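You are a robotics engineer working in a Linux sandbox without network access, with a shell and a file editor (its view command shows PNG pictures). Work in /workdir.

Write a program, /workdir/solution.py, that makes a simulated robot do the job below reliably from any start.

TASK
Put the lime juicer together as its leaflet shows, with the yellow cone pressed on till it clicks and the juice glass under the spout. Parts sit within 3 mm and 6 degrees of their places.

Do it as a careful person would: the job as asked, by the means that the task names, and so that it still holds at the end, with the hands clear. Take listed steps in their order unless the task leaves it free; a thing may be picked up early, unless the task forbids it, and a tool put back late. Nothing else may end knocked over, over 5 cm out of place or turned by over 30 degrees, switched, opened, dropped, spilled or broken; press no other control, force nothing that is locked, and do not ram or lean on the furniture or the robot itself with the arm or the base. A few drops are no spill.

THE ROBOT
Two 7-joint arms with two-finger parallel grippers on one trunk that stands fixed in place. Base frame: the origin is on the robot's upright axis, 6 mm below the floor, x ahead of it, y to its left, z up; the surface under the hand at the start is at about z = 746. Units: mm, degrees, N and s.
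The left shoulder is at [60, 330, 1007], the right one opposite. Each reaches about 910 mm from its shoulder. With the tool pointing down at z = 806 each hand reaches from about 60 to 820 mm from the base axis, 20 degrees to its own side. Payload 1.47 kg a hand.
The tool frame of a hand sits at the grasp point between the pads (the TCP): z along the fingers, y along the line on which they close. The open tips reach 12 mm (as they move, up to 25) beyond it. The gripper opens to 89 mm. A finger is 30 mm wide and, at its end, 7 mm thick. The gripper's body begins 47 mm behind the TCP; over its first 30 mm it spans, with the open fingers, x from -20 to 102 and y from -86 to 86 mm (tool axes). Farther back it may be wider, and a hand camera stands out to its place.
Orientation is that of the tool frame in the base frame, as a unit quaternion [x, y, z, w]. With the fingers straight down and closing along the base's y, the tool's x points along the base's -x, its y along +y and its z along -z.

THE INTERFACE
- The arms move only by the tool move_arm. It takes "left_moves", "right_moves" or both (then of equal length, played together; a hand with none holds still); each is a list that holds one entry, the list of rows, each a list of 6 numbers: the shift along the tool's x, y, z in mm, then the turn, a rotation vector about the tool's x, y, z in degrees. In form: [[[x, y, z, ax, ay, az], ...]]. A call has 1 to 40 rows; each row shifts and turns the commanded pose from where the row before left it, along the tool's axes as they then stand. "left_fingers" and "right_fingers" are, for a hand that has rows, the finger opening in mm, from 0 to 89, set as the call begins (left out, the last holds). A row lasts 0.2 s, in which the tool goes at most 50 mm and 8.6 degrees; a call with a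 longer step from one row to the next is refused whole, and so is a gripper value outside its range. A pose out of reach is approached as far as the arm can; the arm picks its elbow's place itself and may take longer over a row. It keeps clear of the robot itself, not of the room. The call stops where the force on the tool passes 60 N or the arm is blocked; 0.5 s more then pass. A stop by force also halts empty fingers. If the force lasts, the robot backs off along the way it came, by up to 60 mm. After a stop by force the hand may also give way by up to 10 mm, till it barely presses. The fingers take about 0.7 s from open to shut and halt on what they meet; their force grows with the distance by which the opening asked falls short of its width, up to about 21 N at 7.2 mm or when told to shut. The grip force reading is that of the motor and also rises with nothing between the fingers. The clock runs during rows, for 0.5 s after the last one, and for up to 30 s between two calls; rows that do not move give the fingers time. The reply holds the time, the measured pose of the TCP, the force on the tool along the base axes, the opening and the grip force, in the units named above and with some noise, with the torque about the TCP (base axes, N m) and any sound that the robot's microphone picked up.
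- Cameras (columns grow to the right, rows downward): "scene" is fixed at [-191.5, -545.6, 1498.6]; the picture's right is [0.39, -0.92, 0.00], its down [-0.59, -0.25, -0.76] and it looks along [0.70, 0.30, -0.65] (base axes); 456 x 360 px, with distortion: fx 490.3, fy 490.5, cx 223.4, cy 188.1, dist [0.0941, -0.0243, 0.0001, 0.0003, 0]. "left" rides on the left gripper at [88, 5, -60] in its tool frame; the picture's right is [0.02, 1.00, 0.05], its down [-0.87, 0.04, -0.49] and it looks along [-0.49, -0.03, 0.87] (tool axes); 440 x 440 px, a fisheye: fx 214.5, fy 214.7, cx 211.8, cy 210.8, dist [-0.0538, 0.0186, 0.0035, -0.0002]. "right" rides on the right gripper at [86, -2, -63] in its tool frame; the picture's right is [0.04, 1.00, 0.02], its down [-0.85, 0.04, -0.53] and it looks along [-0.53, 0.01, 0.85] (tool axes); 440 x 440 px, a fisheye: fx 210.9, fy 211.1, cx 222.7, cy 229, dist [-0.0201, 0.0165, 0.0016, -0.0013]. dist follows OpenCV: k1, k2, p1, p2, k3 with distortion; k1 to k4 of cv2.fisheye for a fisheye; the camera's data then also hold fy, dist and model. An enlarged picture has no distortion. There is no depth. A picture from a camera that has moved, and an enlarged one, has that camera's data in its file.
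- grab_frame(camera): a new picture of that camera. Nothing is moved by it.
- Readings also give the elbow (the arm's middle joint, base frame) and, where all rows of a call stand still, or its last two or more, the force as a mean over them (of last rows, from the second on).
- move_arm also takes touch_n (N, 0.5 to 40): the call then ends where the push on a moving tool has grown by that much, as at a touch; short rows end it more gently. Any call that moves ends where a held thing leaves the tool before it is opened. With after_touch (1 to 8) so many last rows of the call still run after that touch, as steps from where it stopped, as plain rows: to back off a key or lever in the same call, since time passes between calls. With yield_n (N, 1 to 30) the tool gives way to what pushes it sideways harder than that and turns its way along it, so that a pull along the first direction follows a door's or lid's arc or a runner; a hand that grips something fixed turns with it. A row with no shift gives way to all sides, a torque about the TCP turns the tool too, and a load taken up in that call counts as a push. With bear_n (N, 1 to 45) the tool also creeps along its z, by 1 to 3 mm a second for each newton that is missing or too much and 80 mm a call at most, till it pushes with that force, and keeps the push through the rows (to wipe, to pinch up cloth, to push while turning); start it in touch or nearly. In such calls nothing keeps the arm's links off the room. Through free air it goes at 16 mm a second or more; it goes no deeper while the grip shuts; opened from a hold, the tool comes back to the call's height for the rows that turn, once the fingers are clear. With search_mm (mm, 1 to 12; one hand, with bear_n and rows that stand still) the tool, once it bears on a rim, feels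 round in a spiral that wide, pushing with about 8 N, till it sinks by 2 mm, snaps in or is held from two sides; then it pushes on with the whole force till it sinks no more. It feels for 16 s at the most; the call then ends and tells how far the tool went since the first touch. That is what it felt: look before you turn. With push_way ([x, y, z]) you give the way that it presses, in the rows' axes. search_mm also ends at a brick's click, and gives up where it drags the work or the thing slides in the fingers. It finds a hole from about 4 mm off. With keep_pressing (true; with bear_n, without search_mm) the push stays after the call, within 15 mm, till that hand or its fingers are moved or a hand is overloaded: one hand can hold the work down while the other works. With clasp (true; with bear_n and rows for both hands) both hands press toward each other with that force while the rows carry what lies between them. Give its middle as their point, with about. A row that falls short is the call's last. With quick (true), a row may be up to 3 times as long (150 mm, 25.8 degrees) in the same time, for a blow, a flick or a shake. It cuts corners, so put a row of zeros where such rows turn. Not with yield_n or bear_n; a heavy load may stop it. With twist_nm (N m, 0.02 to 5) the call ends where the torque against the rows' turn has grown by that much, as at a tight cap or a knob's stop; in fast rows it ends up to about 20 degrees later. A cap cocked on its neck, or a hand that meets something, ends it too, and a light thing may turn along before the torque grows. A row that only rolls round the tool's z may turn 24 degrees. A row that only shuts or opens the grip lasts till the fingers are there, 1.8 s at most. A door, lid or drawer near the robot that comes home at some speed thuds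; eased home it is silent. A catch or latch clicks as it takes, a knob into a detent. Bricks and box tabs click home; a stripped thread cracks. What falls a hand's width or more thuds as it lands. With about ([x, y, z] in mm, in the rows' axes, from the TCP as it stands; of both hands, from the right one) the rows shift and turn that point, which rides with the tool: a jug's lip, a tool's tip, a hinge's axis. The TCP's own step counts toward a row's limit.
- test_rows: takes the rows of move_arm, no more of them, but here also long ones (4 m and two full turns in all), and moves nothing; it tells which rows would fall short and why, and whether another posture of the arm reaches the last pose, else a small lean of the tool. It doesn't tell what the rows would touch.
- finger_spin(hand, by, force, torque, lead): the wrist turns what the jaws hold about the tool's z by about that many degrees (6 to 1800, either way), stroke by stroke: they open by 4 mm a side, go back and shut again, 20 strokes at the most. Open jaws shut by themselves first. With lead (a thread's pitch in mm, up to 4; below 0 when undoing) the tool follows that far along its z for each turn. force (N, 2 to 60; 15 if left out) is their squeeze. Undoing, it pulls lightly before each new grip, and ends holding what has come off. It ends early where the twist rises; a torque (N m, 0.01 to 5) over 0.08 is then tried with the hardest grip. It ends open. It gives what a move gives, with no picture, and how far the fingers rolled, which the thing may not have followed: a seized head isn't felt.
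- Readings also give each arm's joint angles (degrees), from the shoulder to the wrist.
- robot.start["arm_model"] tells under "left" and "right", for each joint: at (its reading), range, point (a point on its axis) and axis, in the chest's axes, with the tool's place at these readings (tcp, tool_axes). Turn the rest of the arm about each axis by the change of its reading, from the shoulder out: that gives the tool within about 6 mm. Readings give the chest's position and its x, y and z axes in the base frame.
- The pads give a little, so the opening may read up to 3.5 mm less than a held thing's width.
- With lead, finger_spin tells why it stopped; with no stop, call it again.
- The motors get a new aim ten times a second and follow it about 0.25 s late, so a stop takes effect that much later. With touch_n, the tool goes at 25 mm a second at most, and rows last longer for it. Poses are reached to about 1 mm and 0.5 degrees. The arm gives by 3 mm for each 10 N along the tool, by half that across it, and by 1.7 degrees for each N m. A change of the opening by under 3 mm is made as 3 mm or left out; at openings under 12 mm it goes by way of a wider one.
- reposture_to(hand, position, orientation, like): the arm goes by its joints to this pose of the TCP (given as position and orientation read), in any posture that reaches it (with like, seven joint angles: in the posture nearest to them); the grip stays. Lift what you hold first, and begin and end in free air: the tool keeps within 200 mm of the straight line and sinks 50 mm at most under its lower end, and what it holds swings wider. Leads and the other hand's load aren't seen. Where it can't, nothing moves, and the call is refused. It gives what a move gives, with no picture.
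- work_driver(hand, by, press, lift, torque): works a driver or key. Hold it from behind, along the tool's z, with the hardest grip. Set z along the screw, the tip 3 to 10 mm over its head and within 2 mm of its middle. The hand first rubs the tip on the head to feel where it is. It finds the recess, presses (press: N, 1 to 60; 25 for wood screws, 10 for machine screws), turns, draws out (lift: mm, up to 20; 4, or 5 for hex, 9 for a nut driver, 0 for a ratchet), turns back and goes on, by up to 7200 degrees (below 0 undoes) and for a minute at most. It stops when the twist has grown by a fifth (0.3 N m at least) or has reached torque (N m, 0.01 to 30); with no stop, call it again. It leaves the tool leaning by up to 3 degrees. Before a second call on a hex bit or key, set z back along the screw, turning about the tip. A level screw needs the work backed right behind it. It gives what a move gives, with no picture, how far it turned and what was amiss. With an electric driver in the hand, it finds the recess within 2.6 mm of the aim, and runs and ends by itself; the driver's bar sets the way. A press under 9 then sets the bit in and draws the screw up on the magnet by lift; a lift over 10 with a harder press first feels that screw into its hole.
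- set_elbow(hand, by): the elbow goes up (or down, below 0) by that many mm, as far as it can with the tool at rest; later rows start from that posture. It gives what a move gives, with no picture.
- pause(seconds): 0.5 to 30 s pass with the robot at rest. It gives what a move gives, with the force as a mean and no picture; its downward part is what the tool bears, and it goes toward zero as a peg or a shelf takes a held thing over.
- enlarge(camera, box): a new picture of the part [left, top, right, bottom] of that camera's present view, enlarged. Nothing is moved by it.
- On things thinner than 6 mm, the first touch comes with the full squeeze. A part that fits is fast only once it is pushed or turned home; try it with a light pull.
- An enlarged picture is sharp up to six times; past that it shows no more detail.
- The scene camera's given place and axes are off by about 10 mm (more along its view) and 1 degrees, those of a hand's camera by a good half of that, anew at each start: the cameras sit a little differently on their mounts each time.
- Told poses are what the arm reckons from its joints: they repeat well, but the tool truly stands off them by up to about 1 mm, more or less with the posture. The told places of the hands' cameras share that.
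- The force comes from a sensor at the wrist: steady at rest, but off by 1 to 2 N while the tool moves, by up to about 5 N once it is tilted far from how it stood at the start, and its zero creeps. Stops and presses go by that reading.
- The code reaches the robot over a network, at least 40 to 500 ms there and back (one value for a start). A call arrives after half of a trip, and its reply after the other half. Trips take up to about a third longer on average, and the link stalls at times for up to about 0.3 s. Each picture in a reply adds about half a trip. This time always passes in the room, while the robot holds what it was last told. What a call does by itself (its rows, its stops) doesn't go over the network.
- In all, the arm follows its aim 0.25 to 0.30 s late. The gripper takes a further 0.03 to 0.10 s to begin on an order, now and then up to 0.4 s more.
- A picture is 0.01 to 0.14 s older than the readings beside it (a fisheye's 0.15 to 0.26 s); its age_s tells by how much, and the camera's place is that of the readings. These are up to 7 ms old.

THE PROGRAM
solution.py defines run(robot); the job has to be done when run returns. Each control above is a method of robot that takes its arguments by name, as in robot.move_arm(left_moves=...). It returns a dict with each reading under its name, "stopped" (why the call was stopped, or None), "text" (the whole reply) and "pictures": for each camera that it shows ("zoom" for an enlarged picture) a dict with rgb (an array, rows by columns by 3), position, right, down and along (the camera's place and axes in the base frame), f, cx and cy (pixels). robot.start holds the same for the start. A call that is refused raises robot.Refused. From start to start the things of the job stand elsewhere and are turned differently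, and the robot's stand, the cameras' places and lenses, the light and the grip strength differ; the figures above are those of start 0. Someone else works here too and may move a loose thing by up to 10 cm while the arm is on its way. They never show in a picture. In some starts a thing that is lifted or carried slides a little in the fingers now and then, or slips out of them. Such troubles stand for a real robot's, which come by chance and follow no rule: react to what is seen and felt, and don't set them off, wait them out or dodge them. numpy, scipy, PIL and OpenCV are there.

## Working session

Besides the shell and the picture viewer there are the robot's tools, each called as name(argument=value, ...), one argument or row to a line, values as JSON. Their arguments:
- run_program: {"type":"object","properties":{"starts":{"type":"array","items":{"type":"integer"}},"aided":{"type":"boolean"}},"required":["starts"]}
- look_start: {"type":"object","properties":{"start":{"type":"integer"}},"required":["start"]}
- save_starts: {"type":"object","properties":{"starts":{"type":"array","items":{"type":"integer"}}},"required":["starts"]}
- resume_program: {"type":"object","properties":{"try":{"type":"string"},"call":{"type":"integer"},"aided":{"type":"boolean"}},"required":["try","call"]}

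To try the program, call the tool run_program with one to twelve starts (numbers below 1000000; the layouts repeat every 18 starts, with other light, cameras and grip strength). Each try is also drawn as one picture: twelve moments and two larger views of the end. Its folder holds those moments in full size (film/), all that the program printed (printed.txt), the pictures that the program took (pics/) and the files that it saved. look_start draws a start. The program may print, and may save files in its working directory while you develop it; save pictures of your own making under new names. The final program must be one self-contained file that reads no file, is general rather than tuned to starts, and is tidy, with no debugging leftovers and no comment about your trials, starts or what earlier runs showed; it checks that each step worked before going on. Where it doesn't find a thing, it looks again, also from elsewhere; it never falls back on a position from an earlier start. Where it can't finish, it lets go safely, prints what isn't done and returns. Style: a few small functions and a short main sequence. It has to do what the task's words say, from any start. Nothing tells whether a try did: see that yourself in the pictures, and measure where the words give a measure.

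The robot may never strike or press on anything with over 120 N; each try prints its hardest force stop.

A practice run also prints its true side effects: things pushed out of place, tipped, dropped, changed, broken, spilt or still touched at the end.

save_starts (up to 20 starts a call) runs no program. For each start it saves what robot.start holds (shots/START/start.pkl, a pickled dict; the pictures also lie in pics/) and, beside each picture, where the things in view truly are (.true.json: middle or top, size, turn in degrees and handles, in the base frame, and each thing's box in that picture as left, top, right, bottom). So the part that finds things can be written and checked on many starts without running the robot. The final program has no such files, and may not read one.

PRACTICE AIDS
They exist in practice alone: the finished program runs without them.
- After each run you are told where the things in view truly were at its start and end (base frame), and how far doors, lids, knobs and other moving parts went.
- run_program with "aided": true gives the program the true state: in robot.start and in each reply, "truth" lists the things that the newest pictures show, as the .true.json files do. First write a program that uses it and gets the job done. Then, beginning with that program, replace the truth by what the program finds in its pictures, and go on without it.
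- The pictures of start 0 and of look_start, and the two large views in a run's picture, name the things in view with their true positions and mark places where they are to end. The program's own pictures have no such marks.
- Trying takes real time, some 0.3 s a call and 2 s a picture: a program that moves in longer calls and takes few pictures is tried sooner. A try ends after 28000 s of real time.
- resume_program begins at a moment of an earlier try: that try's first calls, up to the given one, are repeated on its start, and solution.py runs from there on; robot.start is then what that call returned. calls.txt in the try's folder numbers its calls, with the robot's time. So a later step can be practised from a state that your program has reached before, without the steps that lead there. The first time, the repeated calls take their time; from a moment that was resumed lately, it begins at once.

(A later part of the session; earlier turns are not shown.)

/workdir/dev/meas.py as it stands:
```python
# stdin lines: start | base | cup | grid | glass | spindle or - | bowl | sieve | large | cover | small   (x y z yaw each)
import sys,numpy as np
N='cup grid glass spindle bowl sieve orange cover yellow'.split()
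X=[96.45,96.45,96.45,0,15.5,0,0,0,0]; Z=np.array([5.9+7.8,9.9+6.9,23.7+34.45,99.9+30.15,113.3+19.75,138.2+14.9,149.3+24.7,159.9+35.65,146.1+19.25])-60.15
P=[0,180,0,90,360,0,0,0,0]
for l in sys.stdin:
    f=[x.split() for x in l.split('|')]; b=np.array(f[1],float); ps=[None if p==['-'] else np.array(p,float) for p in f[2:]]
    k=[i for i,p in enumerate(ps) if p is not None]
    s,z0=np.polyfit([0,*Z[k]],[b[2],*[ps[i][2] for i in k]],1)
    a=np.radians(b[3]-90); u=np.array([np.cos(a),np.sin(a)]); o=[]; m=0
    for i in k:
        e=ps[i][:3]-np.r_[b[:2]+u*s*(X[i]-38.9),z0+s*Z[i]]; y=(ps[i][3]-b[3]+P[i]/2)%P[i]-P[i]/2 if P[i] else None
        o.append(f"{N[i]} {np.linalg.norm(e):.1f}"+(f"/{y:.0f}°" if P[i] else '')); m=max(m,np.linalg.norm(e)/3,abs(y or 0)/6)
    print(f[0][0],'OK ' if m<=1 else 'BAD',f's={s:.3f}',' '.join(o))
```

run_program(
  starts=[404,405,406,407,408,409,410,411,412,413,414,415],
)

```text
start 404: the program crashed; ended at 0 s after 0 calls; force stops 0; side effects: none; picture: runs/037_start404/film.png
truly, at the start (base frame, mm): juicer base middle [620.0, -36.0, 798.0], turned -65.0 degrees; drip cup middle [534.0, -173.0, 747.0], turned -102.0 degrees; drip grid middle [778.0, -250.0, 746.0], turned 14.0 degrees; juice glass middle [649.0, -250.0, 773.0], turned -131.0 degrees; drive spindle middle [508.0, 69.0, 762.0], turned -178.0 degrees; juice bowl middle [666.0, 124.0, 759.0], turned -110.0 degrees; pulp sieve middle [718.0, -168.0, 754.0], turned -102.0 degrees; large cone middle [533.0, -253.0, 764.0], turned 157.0 degrees; dust cover middle [499.0, 172.0, 774.0], turned 151.0 degrees; small cone middle [651.0, 248.0, 758.0], turned 159.0 degrees; sugar jar middle [49.0, -611.0, 947.0], turned -64.0 degrees; lime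 middle [46.0, -772.0, 931.0], turned -54.0 degrees; wooden board middle [23.0, -835.0, 899.0], turned -82.0 degrees; pudding sample middle [546.0, -464.0, 751.0], turned -81.0 degrees
truly, at the end (base frame, mm): juicer base middle [620.0, -36.0, 798.0], turned -65.0 degrees; drip cup middle [534.0, -173.0, 747.0], turned -102.0 degrees; drip grid middle [778.0, -250.0, 746.0], turned 14.0 degrees; juice glass middle [649.0, -250.0, 773.0], turned -131.0 degrees; drive spindle middle [508.0, 69.0, 762.0], turned -178.0 degrees; juice bowl middle [666.0, 124.0, 759.0], turned -110.0 degrees; pulp sieve middle [718.0, -168.0, 754.0], turned -102.0 degrees; large cone middle [533.0, -253.0, 764.0], turned 157.0 degrees; dust cover middle [499.0, 172.0, 774.0], turned 151.0 degrees; small cone middle [651.0, 248.0, 758.0], turned 159.0 degrees; sugar jar middle [49.0, -611.0, 947.0], turned -64.0 degrees; lime middle [46.0, -772.0, 931.0], turned -54.0 degrees; wooden board middle [23.0, -835.0, 899.0], turned -82.0 degrees; pudding sample middle [546.0, -464.0, 751.0], turned -81.0 degrees
Traceback (most recent call last):
  File "solution.py", line 1354, in run
    (inspect if bench.workers else get_ready)(bench)
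    ~~~~~~~~~~~~~~~~~~~~~~~~~~~~~~~~~~~~~~~~~^^^^^^^
  File "solution.py", line 913, in get_ready
    find_juicer(bench)
    ~~~~~~~~~~~^^^^^^^
  File "solution.py", line 846, in find_juicer
    park(bench, arm)
    ~~~~^^^^^^^^^^^^
  File "solution.py", line 787, in park
    arm.rise(bench.top() + 85)
             ~~~~~~~~~^^
  File "solution.py", line 735, in top
    return max(T[2, 3] + part.height for part, T in self.things().items())
  File "solution.py", line 735, in <genexpr>
    return max(T[2, 3] + part.height for part, T in self.things().items())
               ~^^^^^^
TypeError: 'NoneType' object is not subscriptable

start 405: the program ran to its end; ended at 535 s after 269 calls; force stops 0; side effects: none; picture: runs/037_start405/film.png
truly, at the start (base frame, mm): juicer base middle [492.0, 20.0, 805.0], turned -97.0 degrees; drip cup middle [384.0, -104.0, 752.0], turned 68.0 degrees; drip grid middle [619.0, -264.0, 751.0], turned -11.0 degrees; juice glass middle [486.0, -233.0, 779.0], turned -40.0 degrees; drive spindle middle [398.0, 109.0, 767.0], turned 91.0 degrees; juice bowl middle [560.0, 161.0, 764.0], turned 78.0 degrees; pulp sieve middle [570.0, -119.0, 759.0], turned 153.0 degrees; large cone middle [395.0, -207.0, 769.0], turned -170.0 degrees; dust cover middle [389.0, 220.0, 780.0], turned 146.0 degrees; small cone middle [582.0, 285.0, 763.0], turned -36.0 degrees; draining board middle [488.0, 0.0, 739.0], turned -89.0 degrees
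truly, at the end (base frame, mm): juicer base middle [492.0, 20.0, 805.0], turned -97.0 degrees; drip cup middle [434.0, 27.0, 758.0], turned 91.0 degrees; drip grid middle [434.0, 28.0, 761.0], turned 78.0 degrees; juice glass middle [434.0, 27.0, 802.0], turned -8.0 degrees; drive spindle middle [531.0, 15.0, 875.0], turned 80.0 degrees; juice bowl middle [515.0, 16.0, 878.0], turned -96.0 degrees; pulp sieve middle [532.0, 14.0, 898.0], turned 167.0 degrees; large cone middle [531.0, 14.0, 919.0], turned -145.0 degrees; dust cover middle [533.0, 15.0, 941.0], turned 128.0 degrees; small cone middle [531.0, 15.0, 910.0], turned -64.0 degrees; napkin middle [440.0, 466.0, 753.0], its own corners [[433.0, 534.0, 735.0], [354.0, 426.0, 738.0], [446.0, 338.0, 735.0], [513.0, 558.0, 736.0]], 29% lying open; pudding sample middle [399.0, -393.0, 754.0], turned -82.0 degrees; water beaker middle [496.0, -473.0, 764.0], turned -60.0 degrees; cream pot middle [523.0, -374.0, 752.0], turned -117.0 degrees
Setback: stopped in row 7 (right hand): the held thing left the tool; the commanded pose is now the measured one.
The juicer is together.

start 406: the program ran to its end; ended at 451 s after 244 calls; force stops 0; side effects: none; picture: runs/037_start406/film.png
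truly, at the start (base frame, mm): juicer base middle [523.0, 17.0, 812.0], turned -97.0 degrees; drip cup middle [426.0, -72.0, 761.0], turned 98.0 degrees; drip grid middle [636.0, -257.0, 760.0], turned -21.0 degrees; juice glass middle [499.0, -213.0, 787.0], turned -77.0 degrees; drive spindle middle [445.0, 128.0, 776.0], turned 84.0 degrees; juice bowl middle [604.0, 186.0, 773.0], turned -109.0 degrees; pulp sieve middle [598.0, -131.0, 768.0], turned -37.0 degrees; large cone middle [438.0, -163.0, 778.0], turned -153.0 degrees; dust cover middle [440.0, 257.0, 788.0], turned 1.0 degrees; small cone middle [624.0, 286.0, 772.0], turned 81.0 degrees; draining board middle [530.0, 21.0, 749.0], turned -91.0 degrees; pudding sample middle [396.0, -372.0, 764.0], turned -139.0 degrees; water beaker middle [502.0, -366.0, 774.0], turned -106.0 degrees
truly, at the end (base frame, mm): juicer base middle [524.0, 17.0, 812.0], turned -97.0 degrees; drip cup middle [468.0, 22.0, 767.0], turned 118.0 degrees; drip grid middle [468.0, 23.0, 770.0], turned 84.0 degrees; juice glass middle [468.0, 23.0, 810.0], turned -53.0 degrees; drive spindle middle [562.0, 12.0, 880.0], turned 83.0 degrees; juice bowl middle [546.0, 13.0, 883.0], turned -98.0 degrees; pulp sieve middle [561.0, 11.0, 903.0], turned -24.0 degrees; large cone middle [562.0, 12.0, 923.0], turned -144.0 degrees; dust cover middle [562.0, 11.0, 944.0], turned -25.0 degrees; small cone middle [562.0, 12.0, 915.0], turned 54.0 degrees; pudding sample middle [396.0, -372.0, 764.0], turned -139.0 degrees; water beaker middle [502.0, -366.0, 774.0], turned -106.0 degrees; napkin middle [535.0, 469.0, 763.0], its own corners [[534.0, 538.0, 745.0], [445.0, 438.0, 748.0], [527.0, 342.0, 745.0], [617.0, 554.0,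 746.0]], 29% lying open; cream pot middle [546.0, -446.0, 762.0], turned -131.0 degrees
The juicer is together.

start 407: the program ran to its end; ended at 480 s after 257 calls; force stops 0; side effects: none; picture: runs/037_start407/film.png
truly, at the start (base frame, mm): juicer base middle [438.0, 32.0, 814.0], turned -98.0 degrees; drip cup middle [299.0, -80.0, 762.0], turned 73.0 degrees; drip grid middle [538.0, -245.0, 761.0], turned -136.0 degrees; juice glass middle [424.0, -218.0, 788.0], turned 17.0 degrees; drive spindle middle [360.0, 145.0, 777.0], turned 85.0 degrees; juice bowl middle [513.0, 159.0, 773.0], turned 88.0 degrees; pulp sieve middle [482.0, -132.0, 768.0], turned -172.0 degrees; large cone middle [550.0, 301.0, 778.0], turned -12.0 degrees; dust cover middle [362.0, 252.0, 789.0], turned 24.0 degrees; small cone middle [290.0, -169.0, 773.0], turned 59.0 degrees; draining board middle [439.0, 29.0, 749.0], turned -95.0 degrees; juicer leaflet middle [770.0, 287.0, 876.0], turned -97.0 degrees; napkin middle [465.0, 488.0, 763.0], its own corners [[466.0, 557.0, 744.0], [375.0, 459.0, 747.0], [454.0, 361.0, 744.0], [549.0, 571.0, 746.0]], 29% lying open
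truly, at the end (base frame, mm): juicer base middle [438.0, 32.0, 814.0], turned -98.0 degrees; drip cup middle [380.0, 39.0, 767.0], turned 119.0 degrees; drip grid middle [379.0, 39.0, 770.0], turned -97.0 degrees; juice glass middle [382.0, 38.0, 812.0], turned 54.0 degrees; drive spindle middle [477.0, 26.0, 884.0], turned 81.0 degrees; juice bowl middle [460.0, 28.0, 887.0], turned -98.0 degrees; pulp sieve middle [477.0, 26.0, 907.0], turned -153.0 degrees; large cone middle [477.0, 26.0, 928.0], turned -46.0 degrees; dust cover middle [477.0, 25.0, 949.0], turned 0.0 degrees; small cone middle [477.0, 26.0, 919.0], turned 85.0 degrees; water beaker middle [404.0, -438.0, 776.0], turned -110.0 degrees; pudding sample middle [282.0, -439.0, 765.0], turned -29.0 degrees; napkin middle [465.0, 488.0, 763.0], its own corners [[466.0, 557.0, 744.0], [375.0, 459.0, 747.0], [454.0, 361.0, 744.0], [549.0, 571.0, 746.0]], 29% lying open; cream pot middle [451.0, -375.0, 763.0], turned -112.0 degrees; tasting spoon middle [534.0, -395.0, 750.0], turned -49.0 degrees
The juicer is together.

start 408: the program ran to its end; ended at 534 s after 249 calls; force stops 0; side effects: none; picture: runs/037_start408/film.png
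truly, at the start (base frame, mm): juicer base middle [456.0, -148.0, 799.0], turned -112.0 degrees; drip cup middle [343.0, -213.0, 748.0], turned 108.0 degrees; drip grid middle [536.0, -419.0, 748.0], turned 146.0 degrees; juice glass middle [425.0, -357.0, 774.0], turned -108.0 degrees; drive spindle middle [394.0, -18.0, 763.0], turned 0.0 degrees; juice bowl middle [534.0, 14.0, 760.0], turned 142.0 degrees; pulp sieve middle [548.0, -274.0, 755.0], turned 129.0 degrees; large cone middle [351.0, -325.0, 765.0], turned 99.0 degrees; dust cover middle [399.0, 113.0, 775.0], turned -120.0 degrees; small cone middle [591.0, 127.0, 759.0], turned -90.0 degrees; draining board middle [468.0, -130.0, 736.0], turned -96.0 degrees; cream pot middle [476.0, -479.0, 749.0], turned -106.0 degrees; pudding sample middle [309.0, -482.0, 751.0], turned -101.0 degrees; water beaker middle [424.0, -564.0, 761.0], turned -151.0 degrees; napkin middle [591.0, 335.0, 751.0], its own corners [[604.0, 403.0, 732.0], [498.0, 322.0, 735.0], [560.0, 212.0, 732.0], [688.0, 403.0, 734.0]], 29% lying open; tasting tray leaflet middle [789.0, -370.0, 867.0], turned -98.0 degrees
truly, at the end (base frame, mm): juicer base middle [456.0, -148.0, 799.0], turned -112.0 degrees; drip cup middle [405.0, -126.0, 754.0], turned 82.0 degrees; drip grid middle [404.0, -126.0, 757.0], turned -113.0 degrees; juice glass middle [406.0, -127.0, 796.0], turned -74.0 degrees; juice bowl middle [478.0, -156.0, 868.0], turned -110.0 degrees; pulp sieve middle [492.0, -162.0, 887.0], turned 144.0 degrees; large cone middle [492.0, -162.0, 907.0], turned 123.0 degrees; dust cover middle [492.0, -162.0, 928.0], turned -156.0 degrees; small cone middle [492.0, -161.0, 899.0], turned -116.0 degrees; water beaker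 middle [424.0, -564.0, 761.0], turned -151.0 degrees; pudding sample middle [309.0, -482.0, 751.0], turned -101.0 degrees; cream pot middle [476.0, -479.0, 749.0], turned -106.0 degrees; tasting spoon middle [553.0, -584.0, 737.0], turned -117.0 degrees; napkin middle [591.0, 335.0, 751.0], its own corners [[604.0, 403.0, 732.0], [498.0, 322.0, 735.0], [560.0, 212.0, 732.0], [688.0, 403.0, 734.0]], 29% lying open
Setback: the orange cone is not where it should be.
The juicer is together.

start 409: the program ran to its end; ended at 672 s after 323 calls; force stops 0; side effects: none; picture: runs/037_start409/film.png
truly, at the start (base frame, mm): juicer base middle [549.0, -143.0, 805.0], turned -90.0 degrees; drip cup middle [416.0, -214.0, 753.0], turned -84.0 degrees; drip grid middle [585.0, -445.0, 752.0], turned 118.0 degrees; juice glass middle [480.0, -372.0, 780.0], turned -175.0 degrees; drive spindle middle [464.0, -16.0, 768.0], turned 83.0 degrees; juice bowl middle [637.0, 7.0, 765.0], turned 129.0 degrees; pulp sieve middle [597.0, -294.0, 760.0], turned 73.0 degrees; large cone middle [382.0, -304.0, 770.0], turned -53.0 degrees; dust cover middle [486.0, 83.0, 781.0], turned 105.0 degrees; small cone middle [668.0, 121.0, 765.0], turned 134.0 degrees; cream pot middle [449.0, -486.0, 755.0], turned -103.0 degrees; draining board middle [530.0, -137.0, 741.0], turned -101.0 degrees; water beaker middle [384.0, -561.0, 768.0], turned -108.0 degrees; pudding sample middle [281.0, -552.0, 757.0], turned -121.0 degrees
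truly, at the end (base frame, mm): juicer base middle [549.0, -143.0, 805.0], turned -90.0 degrees; drip cup middle [492.0, -143.0, 759.0], turned -83.0 degrees; drip grid middle [492.0, -143.0, 762.0], turned -88.0 degrees; juice glass middle [492.0, -143.0, 803.0], turned -121.0 degrees; drive spindle middle [587.0, -143.0, 874.0], turned 92.0 degrees; juice bowl middle [571.0, -143.0, 877.0], turned -90.0 degrees; pulp sieve middle [586.0, -144.0, 897.0], turned 94.0 degrees; large cone middle [587.0, -143.0, 917.0], turned -43.0 degrees; dust cover middle [587.0, -144.0, 938.0], turned 78.0 degrees; small cone middle [587.0, -143.0, 909.0], turned 115.0 degrees; water beaker middle [384.0, -561.0, 768.0], turned -108.0 degrees; pudding sample middle [281.0, -552.0, 757.0], turned -121.0 degrees; cream pot middle [449.0, -486.0, 755.0], turned -103.0 degrees; tasting spoon middle [518.0, -603.0, 742.0], turned -149.0 degrees; napkin middle [636.0, 321.0, 755.0], its own corners [[654.0, 388.0, 736.0], [542.0, 315.0, 739.0], [595.0, 201.0, 736.0], [738.0, 381.0, 738.0]], 29% lying open
Setback: stopped in row 11 (right hand): the held thing left the tool; the commanded pose is now the measured one.
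Setback: stopped in row 8 (right hand): the held thing left the tool; the commanded pose is now the measured one.
The juicer is together.

start 410: the program ran to its end; ended at 469 s after 233 calls; force stops 0; side effects: none; picture: runs/037_start410/film.png
truly, at the start (base frame, mm): juicer base middle [512.0, -3.0, 809.0], turned -90.0 degrees; drip cup middle [410.0, -122.0, 757.0], turned -31.0 degrees; drip grid middle [605.0, -259.0, 756.0], turned -62.0 degrees; juice glass middle [418.0, -225.0, 784.0], turned -101.0 degrees; drive spindle middle [393.0, 91.0, 772.0], turned -87.0 degrees; juice bowl middle [559.0, 149.0, 769.0], turned -74.0 degrees; pulp sieve middle [582.0, -149.0, 764.0], turned 43.0 degrees; large cone middle [521.0, -255.0, 774.0], turned -35.0 degrees; dust cover middle [374.0, 222.0, 785.0], turned -21.0 degrees; small cone middle [561.0, 267.0, 768.0], turned 166.0 degrees; water beaker middle [457.0, -387.0, 771.0], turned -86.0 degrees; draining board middle [493.0, -8.0, 744.0], turned -84.0 degrees; pudding sample middle [379.0, -422.0, 760.0], turned -84.0 degrees; cream pot middle [531.0, -382.0, 758.0], turned -86.0 degrees
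truly, at the end (base frame, mm): juicer base middle [512.0, -3.0, 809.0], turned -90.0 degrees; drip cup middle [453.0, -3.0, 763.0], turned -7.0 degrees; drip grid middle [453.0, -2.0, 766.0], turned 91.0 degrees; juice glass middle [454.0, -3.0, 807.0], turned -77.0 degrees; drive spindle middle [551.0, -3.0, 879.0], turned -88.0 degrees; juice bowl middle [534.0, -4.0, 883.0], turned -90.0 degrees; pulp sieve middle [549.0, -3.0, 903.0], turned 57.0 degrees; large cone middle [551.0, -4.0, 924.0], turned -10.0 degrees; dust cover middle [550.0, -3.0, 945.0], turned -47.0 degrees; small cone middle [550.0, -4.0, 915.0], turned 140.0 degrees; pudding sample middle [379.0, -422.0, 760.0], turned -84.0 degrees; napkin middle [482.0, 489.0, 758.0], its own corners [[480.0, 557.0, 740.0], [394.0, 456.0, 743.0], [477.0, 361.0, 740.0], [563.0, 575.0, 741.0]], 29% lying open; water beaker middle [457.0, -387.0, 771.0], turned -86.0 degrees; cream pot middle [531.0, -382.0, 758.0], turned -86.0 degrees
The juicer is together.

start 411: the program ran to its end; ended at 431 s after 217 calls; force stops 0; side effects: none; picture: runs/037_start411/film.png
truly, at the start (base frame, mm): juicer base middle [527.0, -156.0, 800.0], turned -104.0 degrees; drip cup middle [413.0, -281.0, 750.0], turned 142.0 degrees; drip grid middle [600.0, -449.0, 750.0], turned -38.0 degrees; juice glass middle [496.0, -390.0, 776.0], turned -180.0 degrees; drive spindle middle [467.0, -55.0, 765.0], turned 81.0 degrees; juice bowl middle [600.0, -43.0, 762.0], turned 66.0 degrees; pulp sieve middle [595.0, -336.0, 757.0], turned 51.0 degrees; large cone middle [384.0, -354.0, 766.0], turned -87.0 degrees; dust cover middle [504.0, 70.0, 777.0], turned -50.0 degrees; small cone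 middle [659.0, 50.0, 761.0], turned 173.0 degrees; water beaker middle [366.0, -510.0, 763.0], turned -64.0 degrees; cream pot middle [429.0, -557.0, 751.0], turned -103.0 degrees; pudding sample middle [305.0, -561.0, 753.0], turned -142.0 degrees; tasting spoon middle [543.0, -556.0, 740.0], turned -151.0 degrees; draining board middle [534.0, -170.0, 738.0], turned -99.0 degrees; tasting tray leaflet middle [775.0, -428.0, 875.0], turned -103.0 degrees
truly, at the end (base frame, mm): juicer base middle [527.0, -156.0, 800.0], turned -104.0 degrees; drip cup middle [475.0, -142.0, 756.0], turned 167.0 degrees; drip grid middle [474.0, -143.0, 759.0], turned 76.0 degrees; juice glass middle [475.0, -143.0, 798.0], turned -145.0 degrees; drive spindle middle [563.0, -165.0, 866.0], turned 75.0 degrees; juice bowl middle [549.0, -161.0, 869.0], turned -103.0 degrees; pulp sieve middle [564.0, -165.0, 888.0], turned 66.0 degrees; large cone middle [564.0, -165.0, 907.0], turned -112.0 degrees; dust cover middle [564.0, -164.0, 928.0], turned -75.0 degrees; small cone middle [563.0, -165.0, 899.0], turned 158.0 degrees; water beaker middle [366.0, -510.0, 763.0], turned -64.0 degrees; pudding sample middle [305.0, -561.0, 753.0], turned -142.0 degrees; cream pot middle [429.0, -557.0, 751.0], turned -103.0 degrees; tasting spoon middle [543.0, -556.0, 740.0], turned -151.0 degrees; napkin middle [635.0, 291.0, 753.0], its own corners [[653.0, 357.0, 734.0], [541.0, 285.0, 737.0], [593.0, 170.0, 734.0], [737.0, 350.0, 736.0]], 29% lying open
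The juicer is together.

start 412: the program ran to its end; ended at 452 s after 239 calls; force stops 0; side effects: none; picture: runs/037_start412/film.png
truly, at the start (base frame, mm): juicer base middle [545.0, -135.0, 807.0], turned -108.0 degrees; drip cup middle [431.0, -241.0, 756.0], turned -2.0 degrees; drip grid middle [606.0, -420.0, 755.0], turned 177.0 degrees; juice glass middle [478.0, -363.0, 782.0], turned -19.0 degrees; drive spindle middle [496.0, -7.0, 771.0], turned -14.0 degrees; juice bowl middle [654.0, 8.0, 767.0], turned 73.0 degrees; pulp sieve middle [612.0, -307.0, 763.0], turned -87.0 degrees; large cone middle [399.0, -309.0, 772.0], turned 166.0 degrees; dust cover middle [506.0, 115.0, 783.0], turned 41.0 degrees; small cone middle [724.0, 100.0, 767.0], turned -129.0 degrees; draining board middle [560.0, -128.0, 743.0], turned -101.0 degrees; pudding sample middle [341.0, -455.0, 757.0], turned -146.0 degrees; water beaker middle [437.0, -474.0, 766.0], turned -88.0 degrees
truly, at the end (base frame, mm): juicer base middle [545.0, -135.0, 807.0], turned -108.0 degrees; drip cup middle [492.0, -117.0, 762.0], turned 42.0 degrees; drip grid middle [492.0, -117.0, 764.0], turned -108.0 degrees; juice glass middle [493.0, -117.0, 805.0], turned 14.0 degrees; drive spindle middle [581.0, -147.0, 874.0], turned -21.0 degrees; juice bowl middle [566.0, -142.0, 878.0], turned -105.0 degrees; pulp sieve middle [580.0, -147.0, 897.0], turned -73.0 degrees; large cone middle [582.0, -146.0, 917.0], turned 179.0 degrees; dust cover middle [582.0, -147.0, 938.0], turned 14.0 degrees; small cone middle [581.0, -147.0, 909.0], turned -166.0 degrees; water beaker middle [437.0, -474.0, 766.0], turned -88.0 degrees; pudding sample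 middle [341.0, -455.0, 757.0], turned -146.0 degrees; cream pot middle [488.0, -550.0, 755.0], turned -110.0 degrees; tasting spoon middle [573.0, -573.0, 744.0], turned -142.0 degrees; napkin middle [620.0, 350.0, 758.0], its own corners [[630.0, 418.0, 739.0], [527.0, 333.0, 742.0], [593.0, 225.0, 739.0], [715.0, 420.0, 741.0]], 29% lying open
The juicer is together.

start 413: the program ran to its end; ended at 655 s after 362 calls; force stops 0; side effects: none; picture: runs/037_start413/film.png
truly, at the start (base frame, mm): juicer base middle [556.0, -106.0, 801.0], turned -98.0 degrees; drip cup middle [438.0, -184.0, 752.0], turned -162.0 degrees; drip grid middle [631.0, -358.0, 751.0], turned -80.0 degrees; juice glass middle [502.0, -356.0, 777.0], turned 67.0 degrees; drive spindle middle [503.0, 7.0, 766.0], turned 80.0 degrees; juice bowl middle [669.0, 3.0, 763.0], turned 89.0 degrees; pulp sieve middle [625.0, -241.0, 758.0], turned 144.0 degrees; large cone middle [440.0, -274.0, 768.0], turned 65.0 degrees; dust cover middle [537.0, 104.0, 778.0], turned -51.0 degrees; small cone middle [701.0, 110.0, 762.0], turned 147.0 degrees
truly, at the end (base frame, mm): juicer base middle [557.0, -106.0, 801.0], turned -98.0 degrees; drip cup middle [501.0, -98.0, 757.0], turned -172.0 degrees; drip grid middle [500.0, -98.0, 760.0], turned 83.0 degrees; juice glass middle [502.0, -98.0, 799.0], turned 108.0 degrees; drive spindle middle [593.0, -112.0, 867.0], turned 81.0 degrees; juice bowl middle [578.0, -110.0, 871.0], turned -98.0 degrees; pulp sieve middle [593.0, -111.0, 890.0], turned 154.0 degrees; large cone middle [594.0, -112.0, 909.0], turned 76.0 degrees; dust cover middle [595.0, -111.0, 930.0], turned -70.0 degrees; small cone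 middle [593.0, -112.0, 901.0], turned 129.0 degrees; pudding sample middle [394.0, -491.0, 754.0], turned -153.0 degrees; water beaker middle [478.0, -457.0, 763.0], turned -65.0 degrees; cream pot middle [495.0, -557.0, 752.0], turned -135.0 degrees; tasting spoon middle [620.0, -478.0, 740.0], turned -75.0 degrees
Setback: the drip cup is not where it should be.
The juicer is together.

start 414: the program ran to its end; ended at 449 s after 227 calls; force stops 0; side effects: none; picture: runs/037_start414/film.png
truly, at the start (base frame, mm): juicer base middle [443.0, -185.0, 816.0], turned -114.0 degrees; drip cup middle [315.0, -228.0, 764.0], turned -173.0 degrees; drip grid middle [514.0, -455.0, 763.0], turned 159.0 degrees; juice glass middle [360.0, -431.0, 791.0], turned 39.0 degrees; drive spindle middle [408.0, -41.0, 779.0], turned -15.0 degrees; juice bowl middle [567.0, -49.0, 776.0], turned -72.0 degrees; pulp sieve middle [499.0, -357.0, 771.0], turned 85.0 degrees; large cone middle [290.0, -365.0, 781.0], turned 35.0 degrees; dust cover middle [436.0, 64.0, 792.0], turned 47.0 degrees; small cone middle [641.0, 47.0, 775.0], turned 26.0 degrees; water beaker middle [346.0, -529.0, 777.0], turned -135.0 degrees; draining board middle [463.0, -170.0, 751.0], turned -106.0 degrees; pudding sample middle [257.0, -578.0, 767.0], turned -105.0 degrees; cream pot middle [417.0, -628.0, 765.0], turned -128.0 degrees; tasting spoon middle [480.0, -628.0, 752.0], turned -157.0 degrees
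truly, at the end (base frame, mm): juicer base middle [443.0, -185.0, 816.0], turned -114.0 degrees; drip cup middle [390.0, -162.0, 770.0], turned 179.0 degrees; drip grid middle [390.0, -162.0, 773.0], turned -114.0 degrees; juice glass middle [391.0, -162.0, 814.0], turned 147.0 degrees; drive spindle middle [479.0, -201.0, 886.0], turned -23.0 degrees; juice bowl middle [465.0, -195.0, 889.0], turned -114.0 degrees; pulp sieve middle [478.0, -202.0, 909.0], turned 106.0 degrees; large cone middle [480.0, -201.0, 930.0], turned 57.0 degrees; dust cover middle [479.0, -201.0, 952.0], turned 24.0 degrees; small cone middle [479.0, -201.0, 921.0], turned 7.0 degrees; water beaker middle [346.0, -529.0, 777.0], turned -135.0 degrees; cream pot middle [417.0, -628.0, 765.0], turned -128.0 degrees; pudding sample middle [257.0, -578.0, 767.0], turned -105.0 degrees; tasting spoon middle [480.0, -628.0, 752.0], turned -157.0 degrees; napkin middle [638.0, 268.0, 765.0], its own corners [[658.0, 333.0, 747.0], [543.0, 266.0, 750.0], [592.0, 149.0, 747.0], [742.0, 324.0, 748.0]], 29% lying open
The juicer is together.

start 415: the program ran to its end; ended at 518 s after 244 calls; force stops 0; side effects: none; picture: runs/037_start415/film.png
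truly, at the start (base frame, mm): juicer base middle [588.0, 15.0, 817.0], turned -98.0 degrees; drip cup middle [471.0, -147.0, 766.0], turned -88.0 degrees; drip grid middle [709.0, -248.0, 765.0], turned -90.0 degrees; juice glass middle [584.0, -263.0, 792.0], turned 139.0 degrees; drive spindle middle [489.0, 86.0, 781.0], turned 95.0 degrees; juice bowl middle [641.0, 151.0, 778.0], turned -38.0 degrees; pulp sieve middle [681.0, -139.0, 773.0], turned -20.0 degrees; large cone middle [663.0, 262.0, 783.0], turned 143.0 degrees; dust cover middle [492.0, 197.0, 793.0], turned 149.0 degrees; small cone middle [496.0, -223.0, 777.0], turned 68.0 degrees; draining board middle [585.0, -13.0, 753.0], turned -85.0 degrees
truly, at the end (base frame, mm): juicer base middle [588.0, 15.0, 818.0], turned -98.0 degrees; drip cup middle [531.0, 24.0, 772.0], turned -73.0 degrees; drip grid middle [530.0, 23.0, 775.0], turned -98.0 degrees; juice glass middle [532.0, 23.0, 815.0], turned 177.0 degrees; drive spindle middle [626.0, 10.0, 886.0], turned 82.0 degrees; juice bowl middle [610.0, 11.0, 889.0], turned -96.0 degrees; pulp sieve middle [625.0, 9.0, 909.0], turned -24.0 degrees; large cone middle [627.0, 9.0, 929.0], turned 120.0 degrees; dust cover middle [626.0, 9.0, 950.0], turned 137.0 degrees; small cone middle [626.0, 10.0, 921.0], turned 87.0 degrees; pudding sample middle [510.0, -388.0, 768.0], turned -92.0 degrees; water beaker middle [583.0, -411.0, 777.0], turned -98.0 degrees; napkin middle [606.0, 497.0, 768.0], its own corners [[604.0, 566.0, 749.0], [517.0, 465.0, 752.0], [600.0, 370.0, 749.0], [687.0, 583.0, 751.0]], 29% lying open; lid middle [-51.0, -549.0, 1018.0], turned -106.0 degrees; sugar jar middle [-51.0, -549.0, 965.0], turned -106.0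 degrees
The juicer is together.
```

```bash
cd /workdir && export OMP_NUM_THREADS=1 && python3 dev/meas.py <<'E'
405|492 20 805 -97|434 27 758 91|434 28 761 78|434 27 802 -8|531 15 875 80|515 16 878 -96|532 14 898 167|531 14 919 -145|533 15 941 128|531 15 910 -64
406|524 17 812 -97|468 22 767 118|468 23 770 84|468 23 810 -53|562 12 880 83|546 13 883 -98|561 11 903 -24|562 12 923 -144|562 11 944 -25|562 12 915 54
407|438 32 814 -98|380 39 767 119|379 39 770 -97|382 38 812 54|477 26 884 81|460 28 887 -98|477 26 907 -153|477 26 928 -46|477 25 949 0|477 26 919 85
408|456 -148 799 -112|405 -126 754 82|404 -126 757 -113|406 -127 796 -74|-|478 -156 868 -110|492 -162 887 144|492 -162 907 123|492 -162 928 -156|492 -161 899 -116
409|549 -143 805 -90|492 -143 759 -83|492 -143 762 -88|492 -143 803 -121|587 -143 874 92|571 -143 877 -90|586 -144 897 94|587 -143 917 -43|587 -144 938 78|587 -143 909 115
410|512 -3 809 -90|453 -3 763 -7|453 -2 766 91|454 -3 807 -77|551 -3 879 -88|534 -4 883 -90|549 -3 903 57|551 -4 924 -10|550 -3 945 -47|550 -4 915 140
411|527 -156 800 -104|475 -142 756 167|474 -143 759 76|475 -143 798 -145|563 -165 866 75|549 -161 869 -103|564 -165 888 66|564 -165 907 -112|564 -164 928 -75|563 -165 899 158
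412|545 -135 807 -108|492 -117 762 42|492 -117 764 -108|493 -117 805 14|581 -147 874 -21|566 -142 878 -105|580 -147 897 -73|582 -146 917 179|582 -147 938 14|581 -147 909 -166
413|557 -106 801 -98|501 -98 757 -172|500 -98 760 83|502 -98 799 108|593 -112 867 81|578 -110 871 -98|593 -111 890 154|594 -112 909 76|595 -111 930 -70|593 -112 901 129
414|443 -185 816 -114|390 -162 770 179|390 -162 773 -114|391 -162 814 147|479 -201 886 -23|465 -195 889 -114|478 -202 909 106|480 -201 930 57|479 -201 952 24|479 -201 921 7
415|588 15 818 -98|531 24 772 -73|530 23 775 -98|532 23 815 177|626 10 886 82|610 11 889 -96|625 9 909 -24|627 9 929 120|626 9 950 137|626 10 921 87
E
sed -n 128,150p src/c_task.py; sed -n 290,512p src/a_vision.py; cat dev/t_first.py
```

```text
405 OK  s=1.005 cup 0.6 grid 1.1/-5° glass 0.8 spindle 0.3/-3° bowl 1.2/1° sieve 1.7 orange 1.2 cover 2.2 yellow 0.5
406 OK  s=0.975 cup 1.9 grid 0.9/1° glass 0.9 spindle 0.6/0° bowl 1.4/-1° sieve 1.5 orange 0.5 cover 1.4 yellow 0.6
407 OK  s=1.002 cup 1.4 grid 2.2/1° glass 2.3 spindle 0.7/-1° bowl 1.4/0° sieve 0.7 orange 0.7 cover 1.7 yellow 0.7
408 OK  s=0.955 cup 1.4 grid 1.7/-1° glass 1.2 bowl 1.3/2° sieve 1.6 orange 1.6 cover 1.6 yellow 1.8
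409 OK  s=0.986 cup 0.3 grid 0.3/2° glass 0.2 spindle 0.4/2° bowl 1.1/0° sieve 1.7 orange 0.4 cover 1.2 yellow 0.5
410 OK  s=1.004 cup 1.2 grid 1.6/1° glass 0.4 spindle 0.5/2° bowl 1.9/0° sieve 2.1 orange 1.1 cover 1.1 yellow 1.5
411 OK  s=0.944 cup 1.1 grid 0.3/0° glass 0.7 spindle 0.4/-1° bowl 0.7/1° sieve 1.4 orange 1.4 cover 1.6 yellow 0.5
412 OK  s=0.970 cup 0.8 grid 1.0/0° glass 1.3 spindle 0.7/-3° bowl 0.8/3° sieve 1.0 orange 1.3 cover 1.2 yellow 0.4
413 OK  s=0.951 cup 1.8 grid 2.8/1° glass 0.9 spindle 1.2/-1° bowl 1.5/0° sieve 0.8 orange 1.0 cover 1.4 yellow 1.1
414 OK  s=1.000 cup 0.6 grid 0.6/0° glass 0.7 spindle 0.5/1° bowl 0.8/0° sieve 1.3 orange 1.5 cover 0.7 yellow 0.6
415 OK  s=0.981 cup 1.6 grid 2.1/0° glass 0.6 spindle 0.4/0° bowl 1.1/2° sieve 1.1 orange 1.4 cover 0.8 yellow 0.5
    return views


def find_juicer(bench):
    """Finds board and juicer base roughly; if they don't show from where the hands are, from other places."""
    views = [arm.first_view for arm in bench.arms] if bench.board is None else []
    for twist in (110, -110, 0, None):
        if views:
            board, size = find_board(views, bench.arms[0].shoulder[2] - 255)
            base, score = search(views, BASE, Relief(board, {}), board, WHOLE_BOARD)
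            if score > .7 * BASE.least:
                bench.board, bench.base, Part.size = board, base, Part.size * size
                return
        if twist is None:
            raise Trouble('the juicer base is not in sight')
        for arm in bench.arms:
            park(bench, arm)
        for arm in bench.arms:
            arm.swing(vantage(arm, pose(*arm.shoulder + (420, -120 * arm.sign, 0)), 100, twist * arm.sign))
        views = [arm.look() for arm in bench.arms]


def fingertips(T, facing, lean):
        rays = sight_lines(edges[:, :3], self.eye(T), norm(self.eye(T))) if self.blockers else None
        for blocker, at in self.blockers:
            if blocker is not part:
                shown &= ~blocker.holds(apply(inv(at) @ T, rays)).any(1)
        return edges[shown]

    def forget(self, things):
        """Blanks the edges of known things, so that they aren't taken for those of another."""
        for part, T in things.items():
            edges = self.edges(part, T)
            ends = [self.pixels(T, edges[:, :3] + d * edges[:, 3:]) for d in (-2.5, 2.5)]
            cv2.polylines(self.grain, np.int32(np.stack(ends, 1).round()), False, 0, 3)

    def tone(self, hue):
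        """How well each pixel fits a hue; without one, how pale it is."""
        if hue not in self.tones:
            h, s, v = cv2.split(self.hsv)
            if hue is None:
                self.tones[hue] = 1.5 * np.log(v * (1 - s) + .05)
            else:
                slack = 20 if hue > 60 else 11
                self.tones[hue] = np.clip(2 - abs(wrap(h - hue)) / slack, 0, 1) * np.clip((s - .2) * 5, 0, 1)
        return self.tones[hue]


def project(picture, points):
    """The pixels of points given in the camera's axes."""
    x, y, z = points[..., 0], points[..., 1], points[..., 2]
    if picture.get('model') == 'fisheye':
        r = np.sqrt(x * x + y * y) + 1e-9
        angle = np.minimum(np.arctan2(r, z), 1.6)
        gain = angle * np.polyval([*picture['dist'][::-1], 1], angle * angle) / r
    else:
        gain = 1 / np.maximum(z, 1)
    return np.stack([picture['f'] * gain * x + picture['cx'],
                     picture.get('fy', picture['f']) * gain * y + picture['cy']], -1)


def white_of(picture):
    """A camera's colour cast, from the brighter half of a wide view."""
    pixels = picture['rgb'][60:-60, 60:-60].reshape(-1, 3) + 1.
    pixels = pixels[pixels.sum(1) >= np.median(pixels.sum(1))]
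    return np.median(pixels / pixels.mean(1)[:, None], 0)


def sample(image, at):
    return cv2.remap(image, np.float32(at), None, cv2.INTER_LINEAR, borderMode=cv2.BORDER_REPLICATE)


def across(image, at, normal):
    """How strongly an edge with this normal shows at these pixels."""
    value, nx, ny = sample(image, at), normal[..., 0], normal[..., 1]
    return value[..., 0] * (nx * nx - ny * ny) + value[..., 1] * 2 * nx * ny


def scores(view, part, poses, marks=True):
    """How well edges and colour agree with each of some neighbouring poses: 1 at best, 0 by chance."""
    middle = poses[len(poses) // 2]
    edges = view.edges(part, middle, marks=marks)
    if len(edges) < 8:
        return np.zeros(len(poses))
    shape = across(view.grain, *view.outline(poses, edges)).mean(1)
    tone = view.tone(part.hue)
    on, off = (sample(tone, view.pixels(poses, points)).mean(1) for points in part.paint(view.eye(middle)))
    share = .15 if part.hue is None else .4
    return (1 - share) * shape + share * np.clip(on - off, -1, 1)


def turned(views, part, T, reach=180):
    """The pose turned about its axis to where the part's marks show best, or else to where they are hidden."""
    def worth(a):
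        at = T @ pose(rz=a)
        shown = [(view, view.edges(part, at, body=False)) for view in views]
        return sum((across(view.grain, *view.outline(at[None], marks)) - .25).sum() / (len(marks) + 10)
                   for view, marks in shown if len(marks)) - min(abs(a), 15) / 150

    return T @ pose(rz=max(span(min(reach, part.period / 2), 1.5), key=worth))


def nearest_edges(view, T, edges, reach):
    """For each edge point the edge in the picture within about reach pixels: place, normal and weight."""
    at, normal = view.outline(T, edges)
    steps = span(2 * reach + 1, 1)
    power = across(view.slope, at[:, None] + steps[:, None] * normal[:, None], normal[:, None])
    g = np.sqrt(np.maximum(power, 0))
    peaks = (g[:, 1:-1] >= g[:, :-2]) & (g[:, 1:-1] > g[:, 2:])
    worth = peaks * g[:, 1:-1] * np.exp(-.5 * (steps[1:-1] / reach) ** 2)
    k, strength = worth.argmax(1) + 1, worth.max(1)
    a, b, c = (g[np.arange(len(k)), k + d] for d in (-1, 0, 1))
    offset = steps[k] + np.clip(.5 * (a - c) / (a - 2 * b + c - 1e-9), -.5, .5)
    return at + offset[:, None] * normal, normal, np.minimum(strength / .02, 1) * (strength > .004)


def descend(misfit, x, weights, widths):
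    """Gauss-Newton steps toward a small misfit and a small x; in each, misfits beyond its width count little."""
    J = np.transpose([misfit(x + step) for step in np.eye(len(x)) / 100] - misfit(x)) * 100
    for width in widths:
        r = misfit(x)
        w = weights / (1 + (r / width) ** 2)
        x = x - np.linalg.solve((J.T * w) @ J + np.eye(len(x)), J.T @ (w * r) + x)
    return x


def fit(views, part, T, slack, pivot=None, first=None, reaches=(5, 3, 2, 1.3)):
    """Draws the part's edges onto those in the views; gives its pose, a size factor and a change of mount.

    slack holds the errors to be expected: six of the pose (in the pivot's axes, else its own), then
    optionally one of the size and six of the camera's mount. first holds where each view alone shows it.
    """
    slack = np.pad(np.array(slack, float), (0, 13 - len(slack)))
    free = np.diag(slack)[:, slack > 0]
    pivot = T if pivot is None else pivot

    def unpack(x):
        d = free @ x
        grown = pose(*d[6] * (inv(pivot) @ T)[:3, 3])
        return pivot @ pose(*d[:6]) @ grown @ inv(pivot) @ T, 1 + d[6], pose(*d[7:])

    def as_seen(x):
        at, size, mount = unpack(x)
        return [view.camera @ inv(view.camera @ mount) @ resized(at, size) for view in views]

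    def misfit(x):
        return np.concatenate([((view.pixels(at, e[:, :3]) - aim) * normal).sum(1)
                               for view, at, e, (aim, normal, _) in zip(views, as_seen(x), edges, found)])

    x = np.zeros(free.shape[1])
    for reach in reaches:
        poses = first or as_seen(x)
        edges = [view.edges(part, at) for view, at in zip(views, poses)]
        if min(map(len, edges)) < 8:
            break
        found = [nearest_edges(view, at, e, reach) for view, at, e in zip(views, poses, edges)]
        strength = np.concatenate([weight for _, _, weight in found])
        x = descend(misfit, x, strength / reach, (99 if first else reach, reach, reach / 2, reach / 2))
        first = None
    return unpack(x)


def spot(view, part, guess, reach=8, depth=0, lean=0):
    """The part's pose near a guess, and its score. It may be off by reach, by depth in height, and lean."""
    ray = (view.camera - guess)[:3, 3]
    poses = np.concatenate([pose(*ray * dz / ray[2]) @ shifted(guess, span(reach, 1.5), span(reach, 1.5))
                            for dz in span(depth, 4)])
    T = poses[scores(view, part, poses, marks=part is BASE).argmax()]
    slack = 2, 2, .3 + depth / 3, lean, lean, 0, .02
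    T = fit([view], part, T, slack)[0]
    if part.period > 90:
        T = fit([view], part, turned([view], part, T, 20 if part is BASE else 180), (*slack[:5], 3, .02))[0]
    return T, scores(view, part, T[None])[0]


def find_board(views, level):
    """The draining board, an oblong that is darker and bluer than the table round it: its pose and a size factor."""
    def contrast(view, poses):
        table, board = (sample(view.shades, view.pixels(poses, points)) for points in BOARD.paint(None))
        red, green, blue = np.moveaxis(table - board, -1, 0)
        return (np.clip(np.minimum(green / .12, (red - blue) / .04), 0, 1) * (green < 1) * (red - blue < .3)).mean(1)

    found = []
    for turn in span(90, 4):
        poses = shifted(pose(550, 0, level, rz=turn), span(300, 15), span(600, 15))
        worth = sum(contrast(view, poses) for view in views)
        found.append((worth.max(), poses[worth.argmax()]))
    found.sort(key=lambda entry: -entry[0])
    best = [fit(views, BOARD, T, (15, 15, 5, 0, 0, 4, .01), reaches=(8, 5, 3, 2))[:2] for _, T in found[:3]]
    return max(best, key=lambda entry: agreed(views, BOARD, resized(*entry)[None])[0])


def agreed(views, part, poses, marks=True):
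    """Scores over several views, of which one may be blocked."""
    each = np.sort([scores(view, part, poses, marks) for view in views], 0)
    return each[len(views) > 2:].mean(0)


def stances(part):
    """The ways in which a part that fell may lean or lie."""
    step, most = (12, 50) if part.radius > 50 else (18, 130)
    return [pose(rx=lean * np.cos(a), ry=lean * np.sin(a)) for lean in [*range(0, most, step), 180]
            for a in np.linspace(0, 2 * np.pi, int(360 / step * np.sin(np.radians(lean))) + 1, endpoint=False)]


def search(views, part, relief, middle, reach, fallen=False):
    """The likeliest pose of a part that rests within a reach (x, y) of a place, and its score."""
    skin, found = part.skin(6) * (1 - 2.5 / part.radius, 1 - 2.5 / part.radius, 1), []
    skin[:, 2] += part.sunk * (not fallen)
    for stance, x, y in product(stances(part) if fallen else [pose()], span(reach[0], 65), span(reach[1], 65)):
        tile = relief.dropped(middle @ shifted(pose(x, y) @ stance, span(32, 2.9), span(32, 2.9)), skin)
        worth = agreed(views, part, tile, marks=False) - .3 * (tile[:, 2, 3] > relief.board[2, 3] + 2) * (not fallen)
        found.append((worth.max(), tile[worth.argmax()]))
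    found.sort(key=lambda entry: -entry[0])
    best = [fit(views, part, T, (3, 3, 4, 8, 8) if fallen else (3, 3))[0] for _, T in found[:16 if fallen else 2]]
    best = [turned(views, part, T) if part.period > 90 else T for T in best]
    return max(((T, agreed(views, part, T[None])[0] - .08 * (tilt(T) > 140)) for T in best), key=lambda entry: entry[1])


class Relief:
    """A map of how high things stand on and round the board, in cells of 2 mm."""

    def __init__(self, board, things):
        self.board = board
        x, y = np.mgrid[-400:400:2, -560:560:2]
        table, leaflets, walls = -10 * ((abs(x) > 160) | (abs(y) > 313)), (x - 195) / .3, (abs(y) - 540) * 50
        self.maps = {0: np.float32(np.max([table, leaflets, walls], 0))}
        for part, T in things.items():
            points = apply(T, part.skin(1.4))
            np.maximum.at(self.maps[0], self.cells(points), points[:, 2] - board[2, 3])

    def cells(self, points):
        at = (apply(inv(self.board), points)[..., :2] / 2 + (200.5, 280.5)).astype(int)
        return np.clip(at[..., 0], 0, 399), np.clip(at[..., 1], 0, 559)

    def gaps(self, points, margin=0):
        """How high points are over whatever stands within a margin round them."""
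        if margin not in self.maps:
            disc = cv2.getStructuringElement(cv2.MORPH_ELLIPSE, (margin + 1, margin + 1))
            self.maps[margin] = cv2.dilate(self.maps[0], disc)
        return points[..., 2] - self.board[2, 3] - self.maps[margin][self.cells(points)]

    def dropped(self, poses, skin):
        """The poses at the heights at which a body comes to rest."""
        poses[:, 2, 3] -= self.gaps(apply(poses, skin)).min(1)
        return poses
from rv import *
import types
np.set_printoptions(precision=0,suppress=True,linewidth=220)
TB={0: ([463.0, -170.0], -16.0), 1: ([585.0, -13.0], 5.0), 2: ([525.0, -28.0], 11.0), 3: ([545.0, -359.0], -41.0), 4: ([517.0, -3.0], 2.0), 5: ([544.0, 59.0], 6.0), 6: ([556.0, 33.0], -7.0), 7: ([505.0, 78.0], 12.0), 8: ([614.0, -17.0], 11.0), 9: ([488.0, 0.0], 1.0), 10: ([530.0, 21.0], -1.0), 11: ([439.0, 29.0], -5.0), 12: ([468.0, -130.0], -6.0), 13: ([530.0, -137.0], -11.0), 14: ([493.0, -8.0], 6.0), 15: ([534.0, -170.0], -9.0), 16: ([560.0, -128.0], -11.0), 17: ([568.0, -109.0], -10.0)}
for s in map(int,sys.argv[1:]) if sys.argv[1:] else sorted(map(int,os.listdir('../shots'))):
    Part.size=1.
    b=Bench(types.SimpleNamespace(start=pickle.load(open(f'../shots/{s}/start.pkl','rb'))))
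    tr={'draining board':{'centre':TB[s%18][0]}}
    for f in glob.glob(f'../shots/{s}/pics/*.true.json'):
        j=json.load(open(f)); tr.update({t['name']:t for t in (j if isinstance(j,list) else j['things'])})
    views=[a.first_view for a in b.arms]
    B,size=find_board(views,b.arms[0].shoulder[2]-255)
    T,score=search(views,BASE,Relief(B,{}),B,WHOLE_BOARD)
    t=tr['juicer base']; ax=np.array(t['centre'])-pose(rz=t['yaw']-90)[:3,0]*38.5-(0,0,59)
    e=B[:2,3]-tr['draining board']['centre'][:2] if 'draining board' in tr else np.zeros(2)
    if norm(e)>16 or norm(T[:3,3]-ax)>18 or score<.45 or abs(wrap(heading(T)-t['yaw']+90))>8: print(s,'board',e,'base',T[:3,3]-ax,round(wrap(heading(T)-t['yaw']+90)),round(score,2),round(size,3))
```

save_starts(
  starts=[404],
)

```text
shots/404: start.pkl, pics/000_scene.true.json, pics/000_right.true.json, pics/000_left.true.json
```

```bash
cd /workdir/dev && export OMP_NUM_THREADS=1 && python3 t_first.py 404; python3 - <<'E'
from PIL import Image
ims=[Image.open(f'/workdir/shots/404/pics/000_{n}.png').convert('RGB') for n in ('scene','left','right')]
o=Image.new('RGB',(sum(i.width for i in ims),440)); x=0
for i in ims: o.paste(i,(x,0)); x+=i.width
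o.save('/tmp/o.png')
E
sed -n 1,60p rv.py
```

```text
404 board [ 9. -8.] base [-10.   8.  12.] 82 0.32 0.993
"""load views of a run; overlay. usage: rv.py RUN v1 v2 ... [-n no overlay] -> /tmp/o.png"""
import sys,glob,pickle,json,os
sys.path.insert(0,'/workdir/dev')
from sol import *
import sol
from PIL import Image
PARTS={p.name:p for p in vars(sol).values() if isinstance(p,Part)}
class Run:
    def __init__(s,name):
        r,_,st=str(name).partition('_'); s.dir=glob.glob(f'/workdir/runs/{int(r):03d}_start{st or "*"}')[0]
        s.V=pickle.load(open(s.dir+'/views.pkl','rb'))
        s.files={}
        for f in glob.glob(s.dir+'/pics/*.json'):
            if 'true' in f: continue
            d=json.load(open(f)); s.files.setdefault(s.key(d),[]).append(f[:-5]+'.png')
    def key(s,d): return (tuple(np.round(d['position'],1)),round(d['f'],1),round(d['cx'],1))
    def view(s,k):
        v=s.V[k]; p=dict(v['picture'])
        if 'png' in v: p['rgb']=cv2.imdecode(v['png'],1)
        else: p['rgb']=np.array(Image.open(sorted(s.files[s.key(p)])[0]).convert('RGB'))
        Part.size=v['size']
        return View(p,v['mount'],v['white'],v['blur'],[(PARTS[b] if isinstance(b,str) else Gripper(b),T) for b,T in v['blockers']])
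def draw(view,uses,sc=1.5,label=''):
    im=view.picture['rgb'].astype(np.float32); im=np.uint8(np.clip(im*min(3,235/np.percentile(im,99)),0,255))
    im=cv2.resize(im,None,fx=sc,fy=sc,interpolation=cv2.INTER_CUBIC)
    for i,(name,T,*score) in enumerate(uses):
        e=view.edges(PARTS[name],T)
        for x,y in (view.pixels(T,e[:,:3])+.5)*sc-.5: cv2.circle(im,(int(round(x)),int(round(y))),1,[(255,0,255),(0,255,255),(255,255,0)][i%3],-1)
    cv2.putText(im,label,(4,14),0,.5,(255,255,0),1)
    return im
def mont(ims,cols=3,out='/tmp/o.png'):
    h=max(i.shape[0] for i in ims); w=max(i.shape[1] for i in ims); cols=min(cols,len(ims))
    M=np.zeros((h*((len(ims)+cols-1)//cols),w*cols,3),np.uint8)
    for k,i in enumerate(ims): M[k//cols*h:k//cols*h+i.shape[0],k%cols*w:k%cols*w+i.shape[1]]=i
    Image.fromarray(M).save(out)
if __name__=='__main__':
    a=sys.argv[1:]; ims=[]; ks=[x for x in a if x[0]!='-']; R=None
    sc=1.25 if len(ks)<=3 else 1
    for x in ks:
        if ':' in x: r,x=x.split(':'); R=Run(r)
        u=R.V[int(x)]['uses'][-1:] if '-n' not in a else []
        ims.append(draw(R.view(int(x)),u,sc,f"{R.dir[14:]} v{x} "+(f"{u[0][2]:.2f}" if u else '')))
    mont(ims,3 if len(ims)!=4 else 2)
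```

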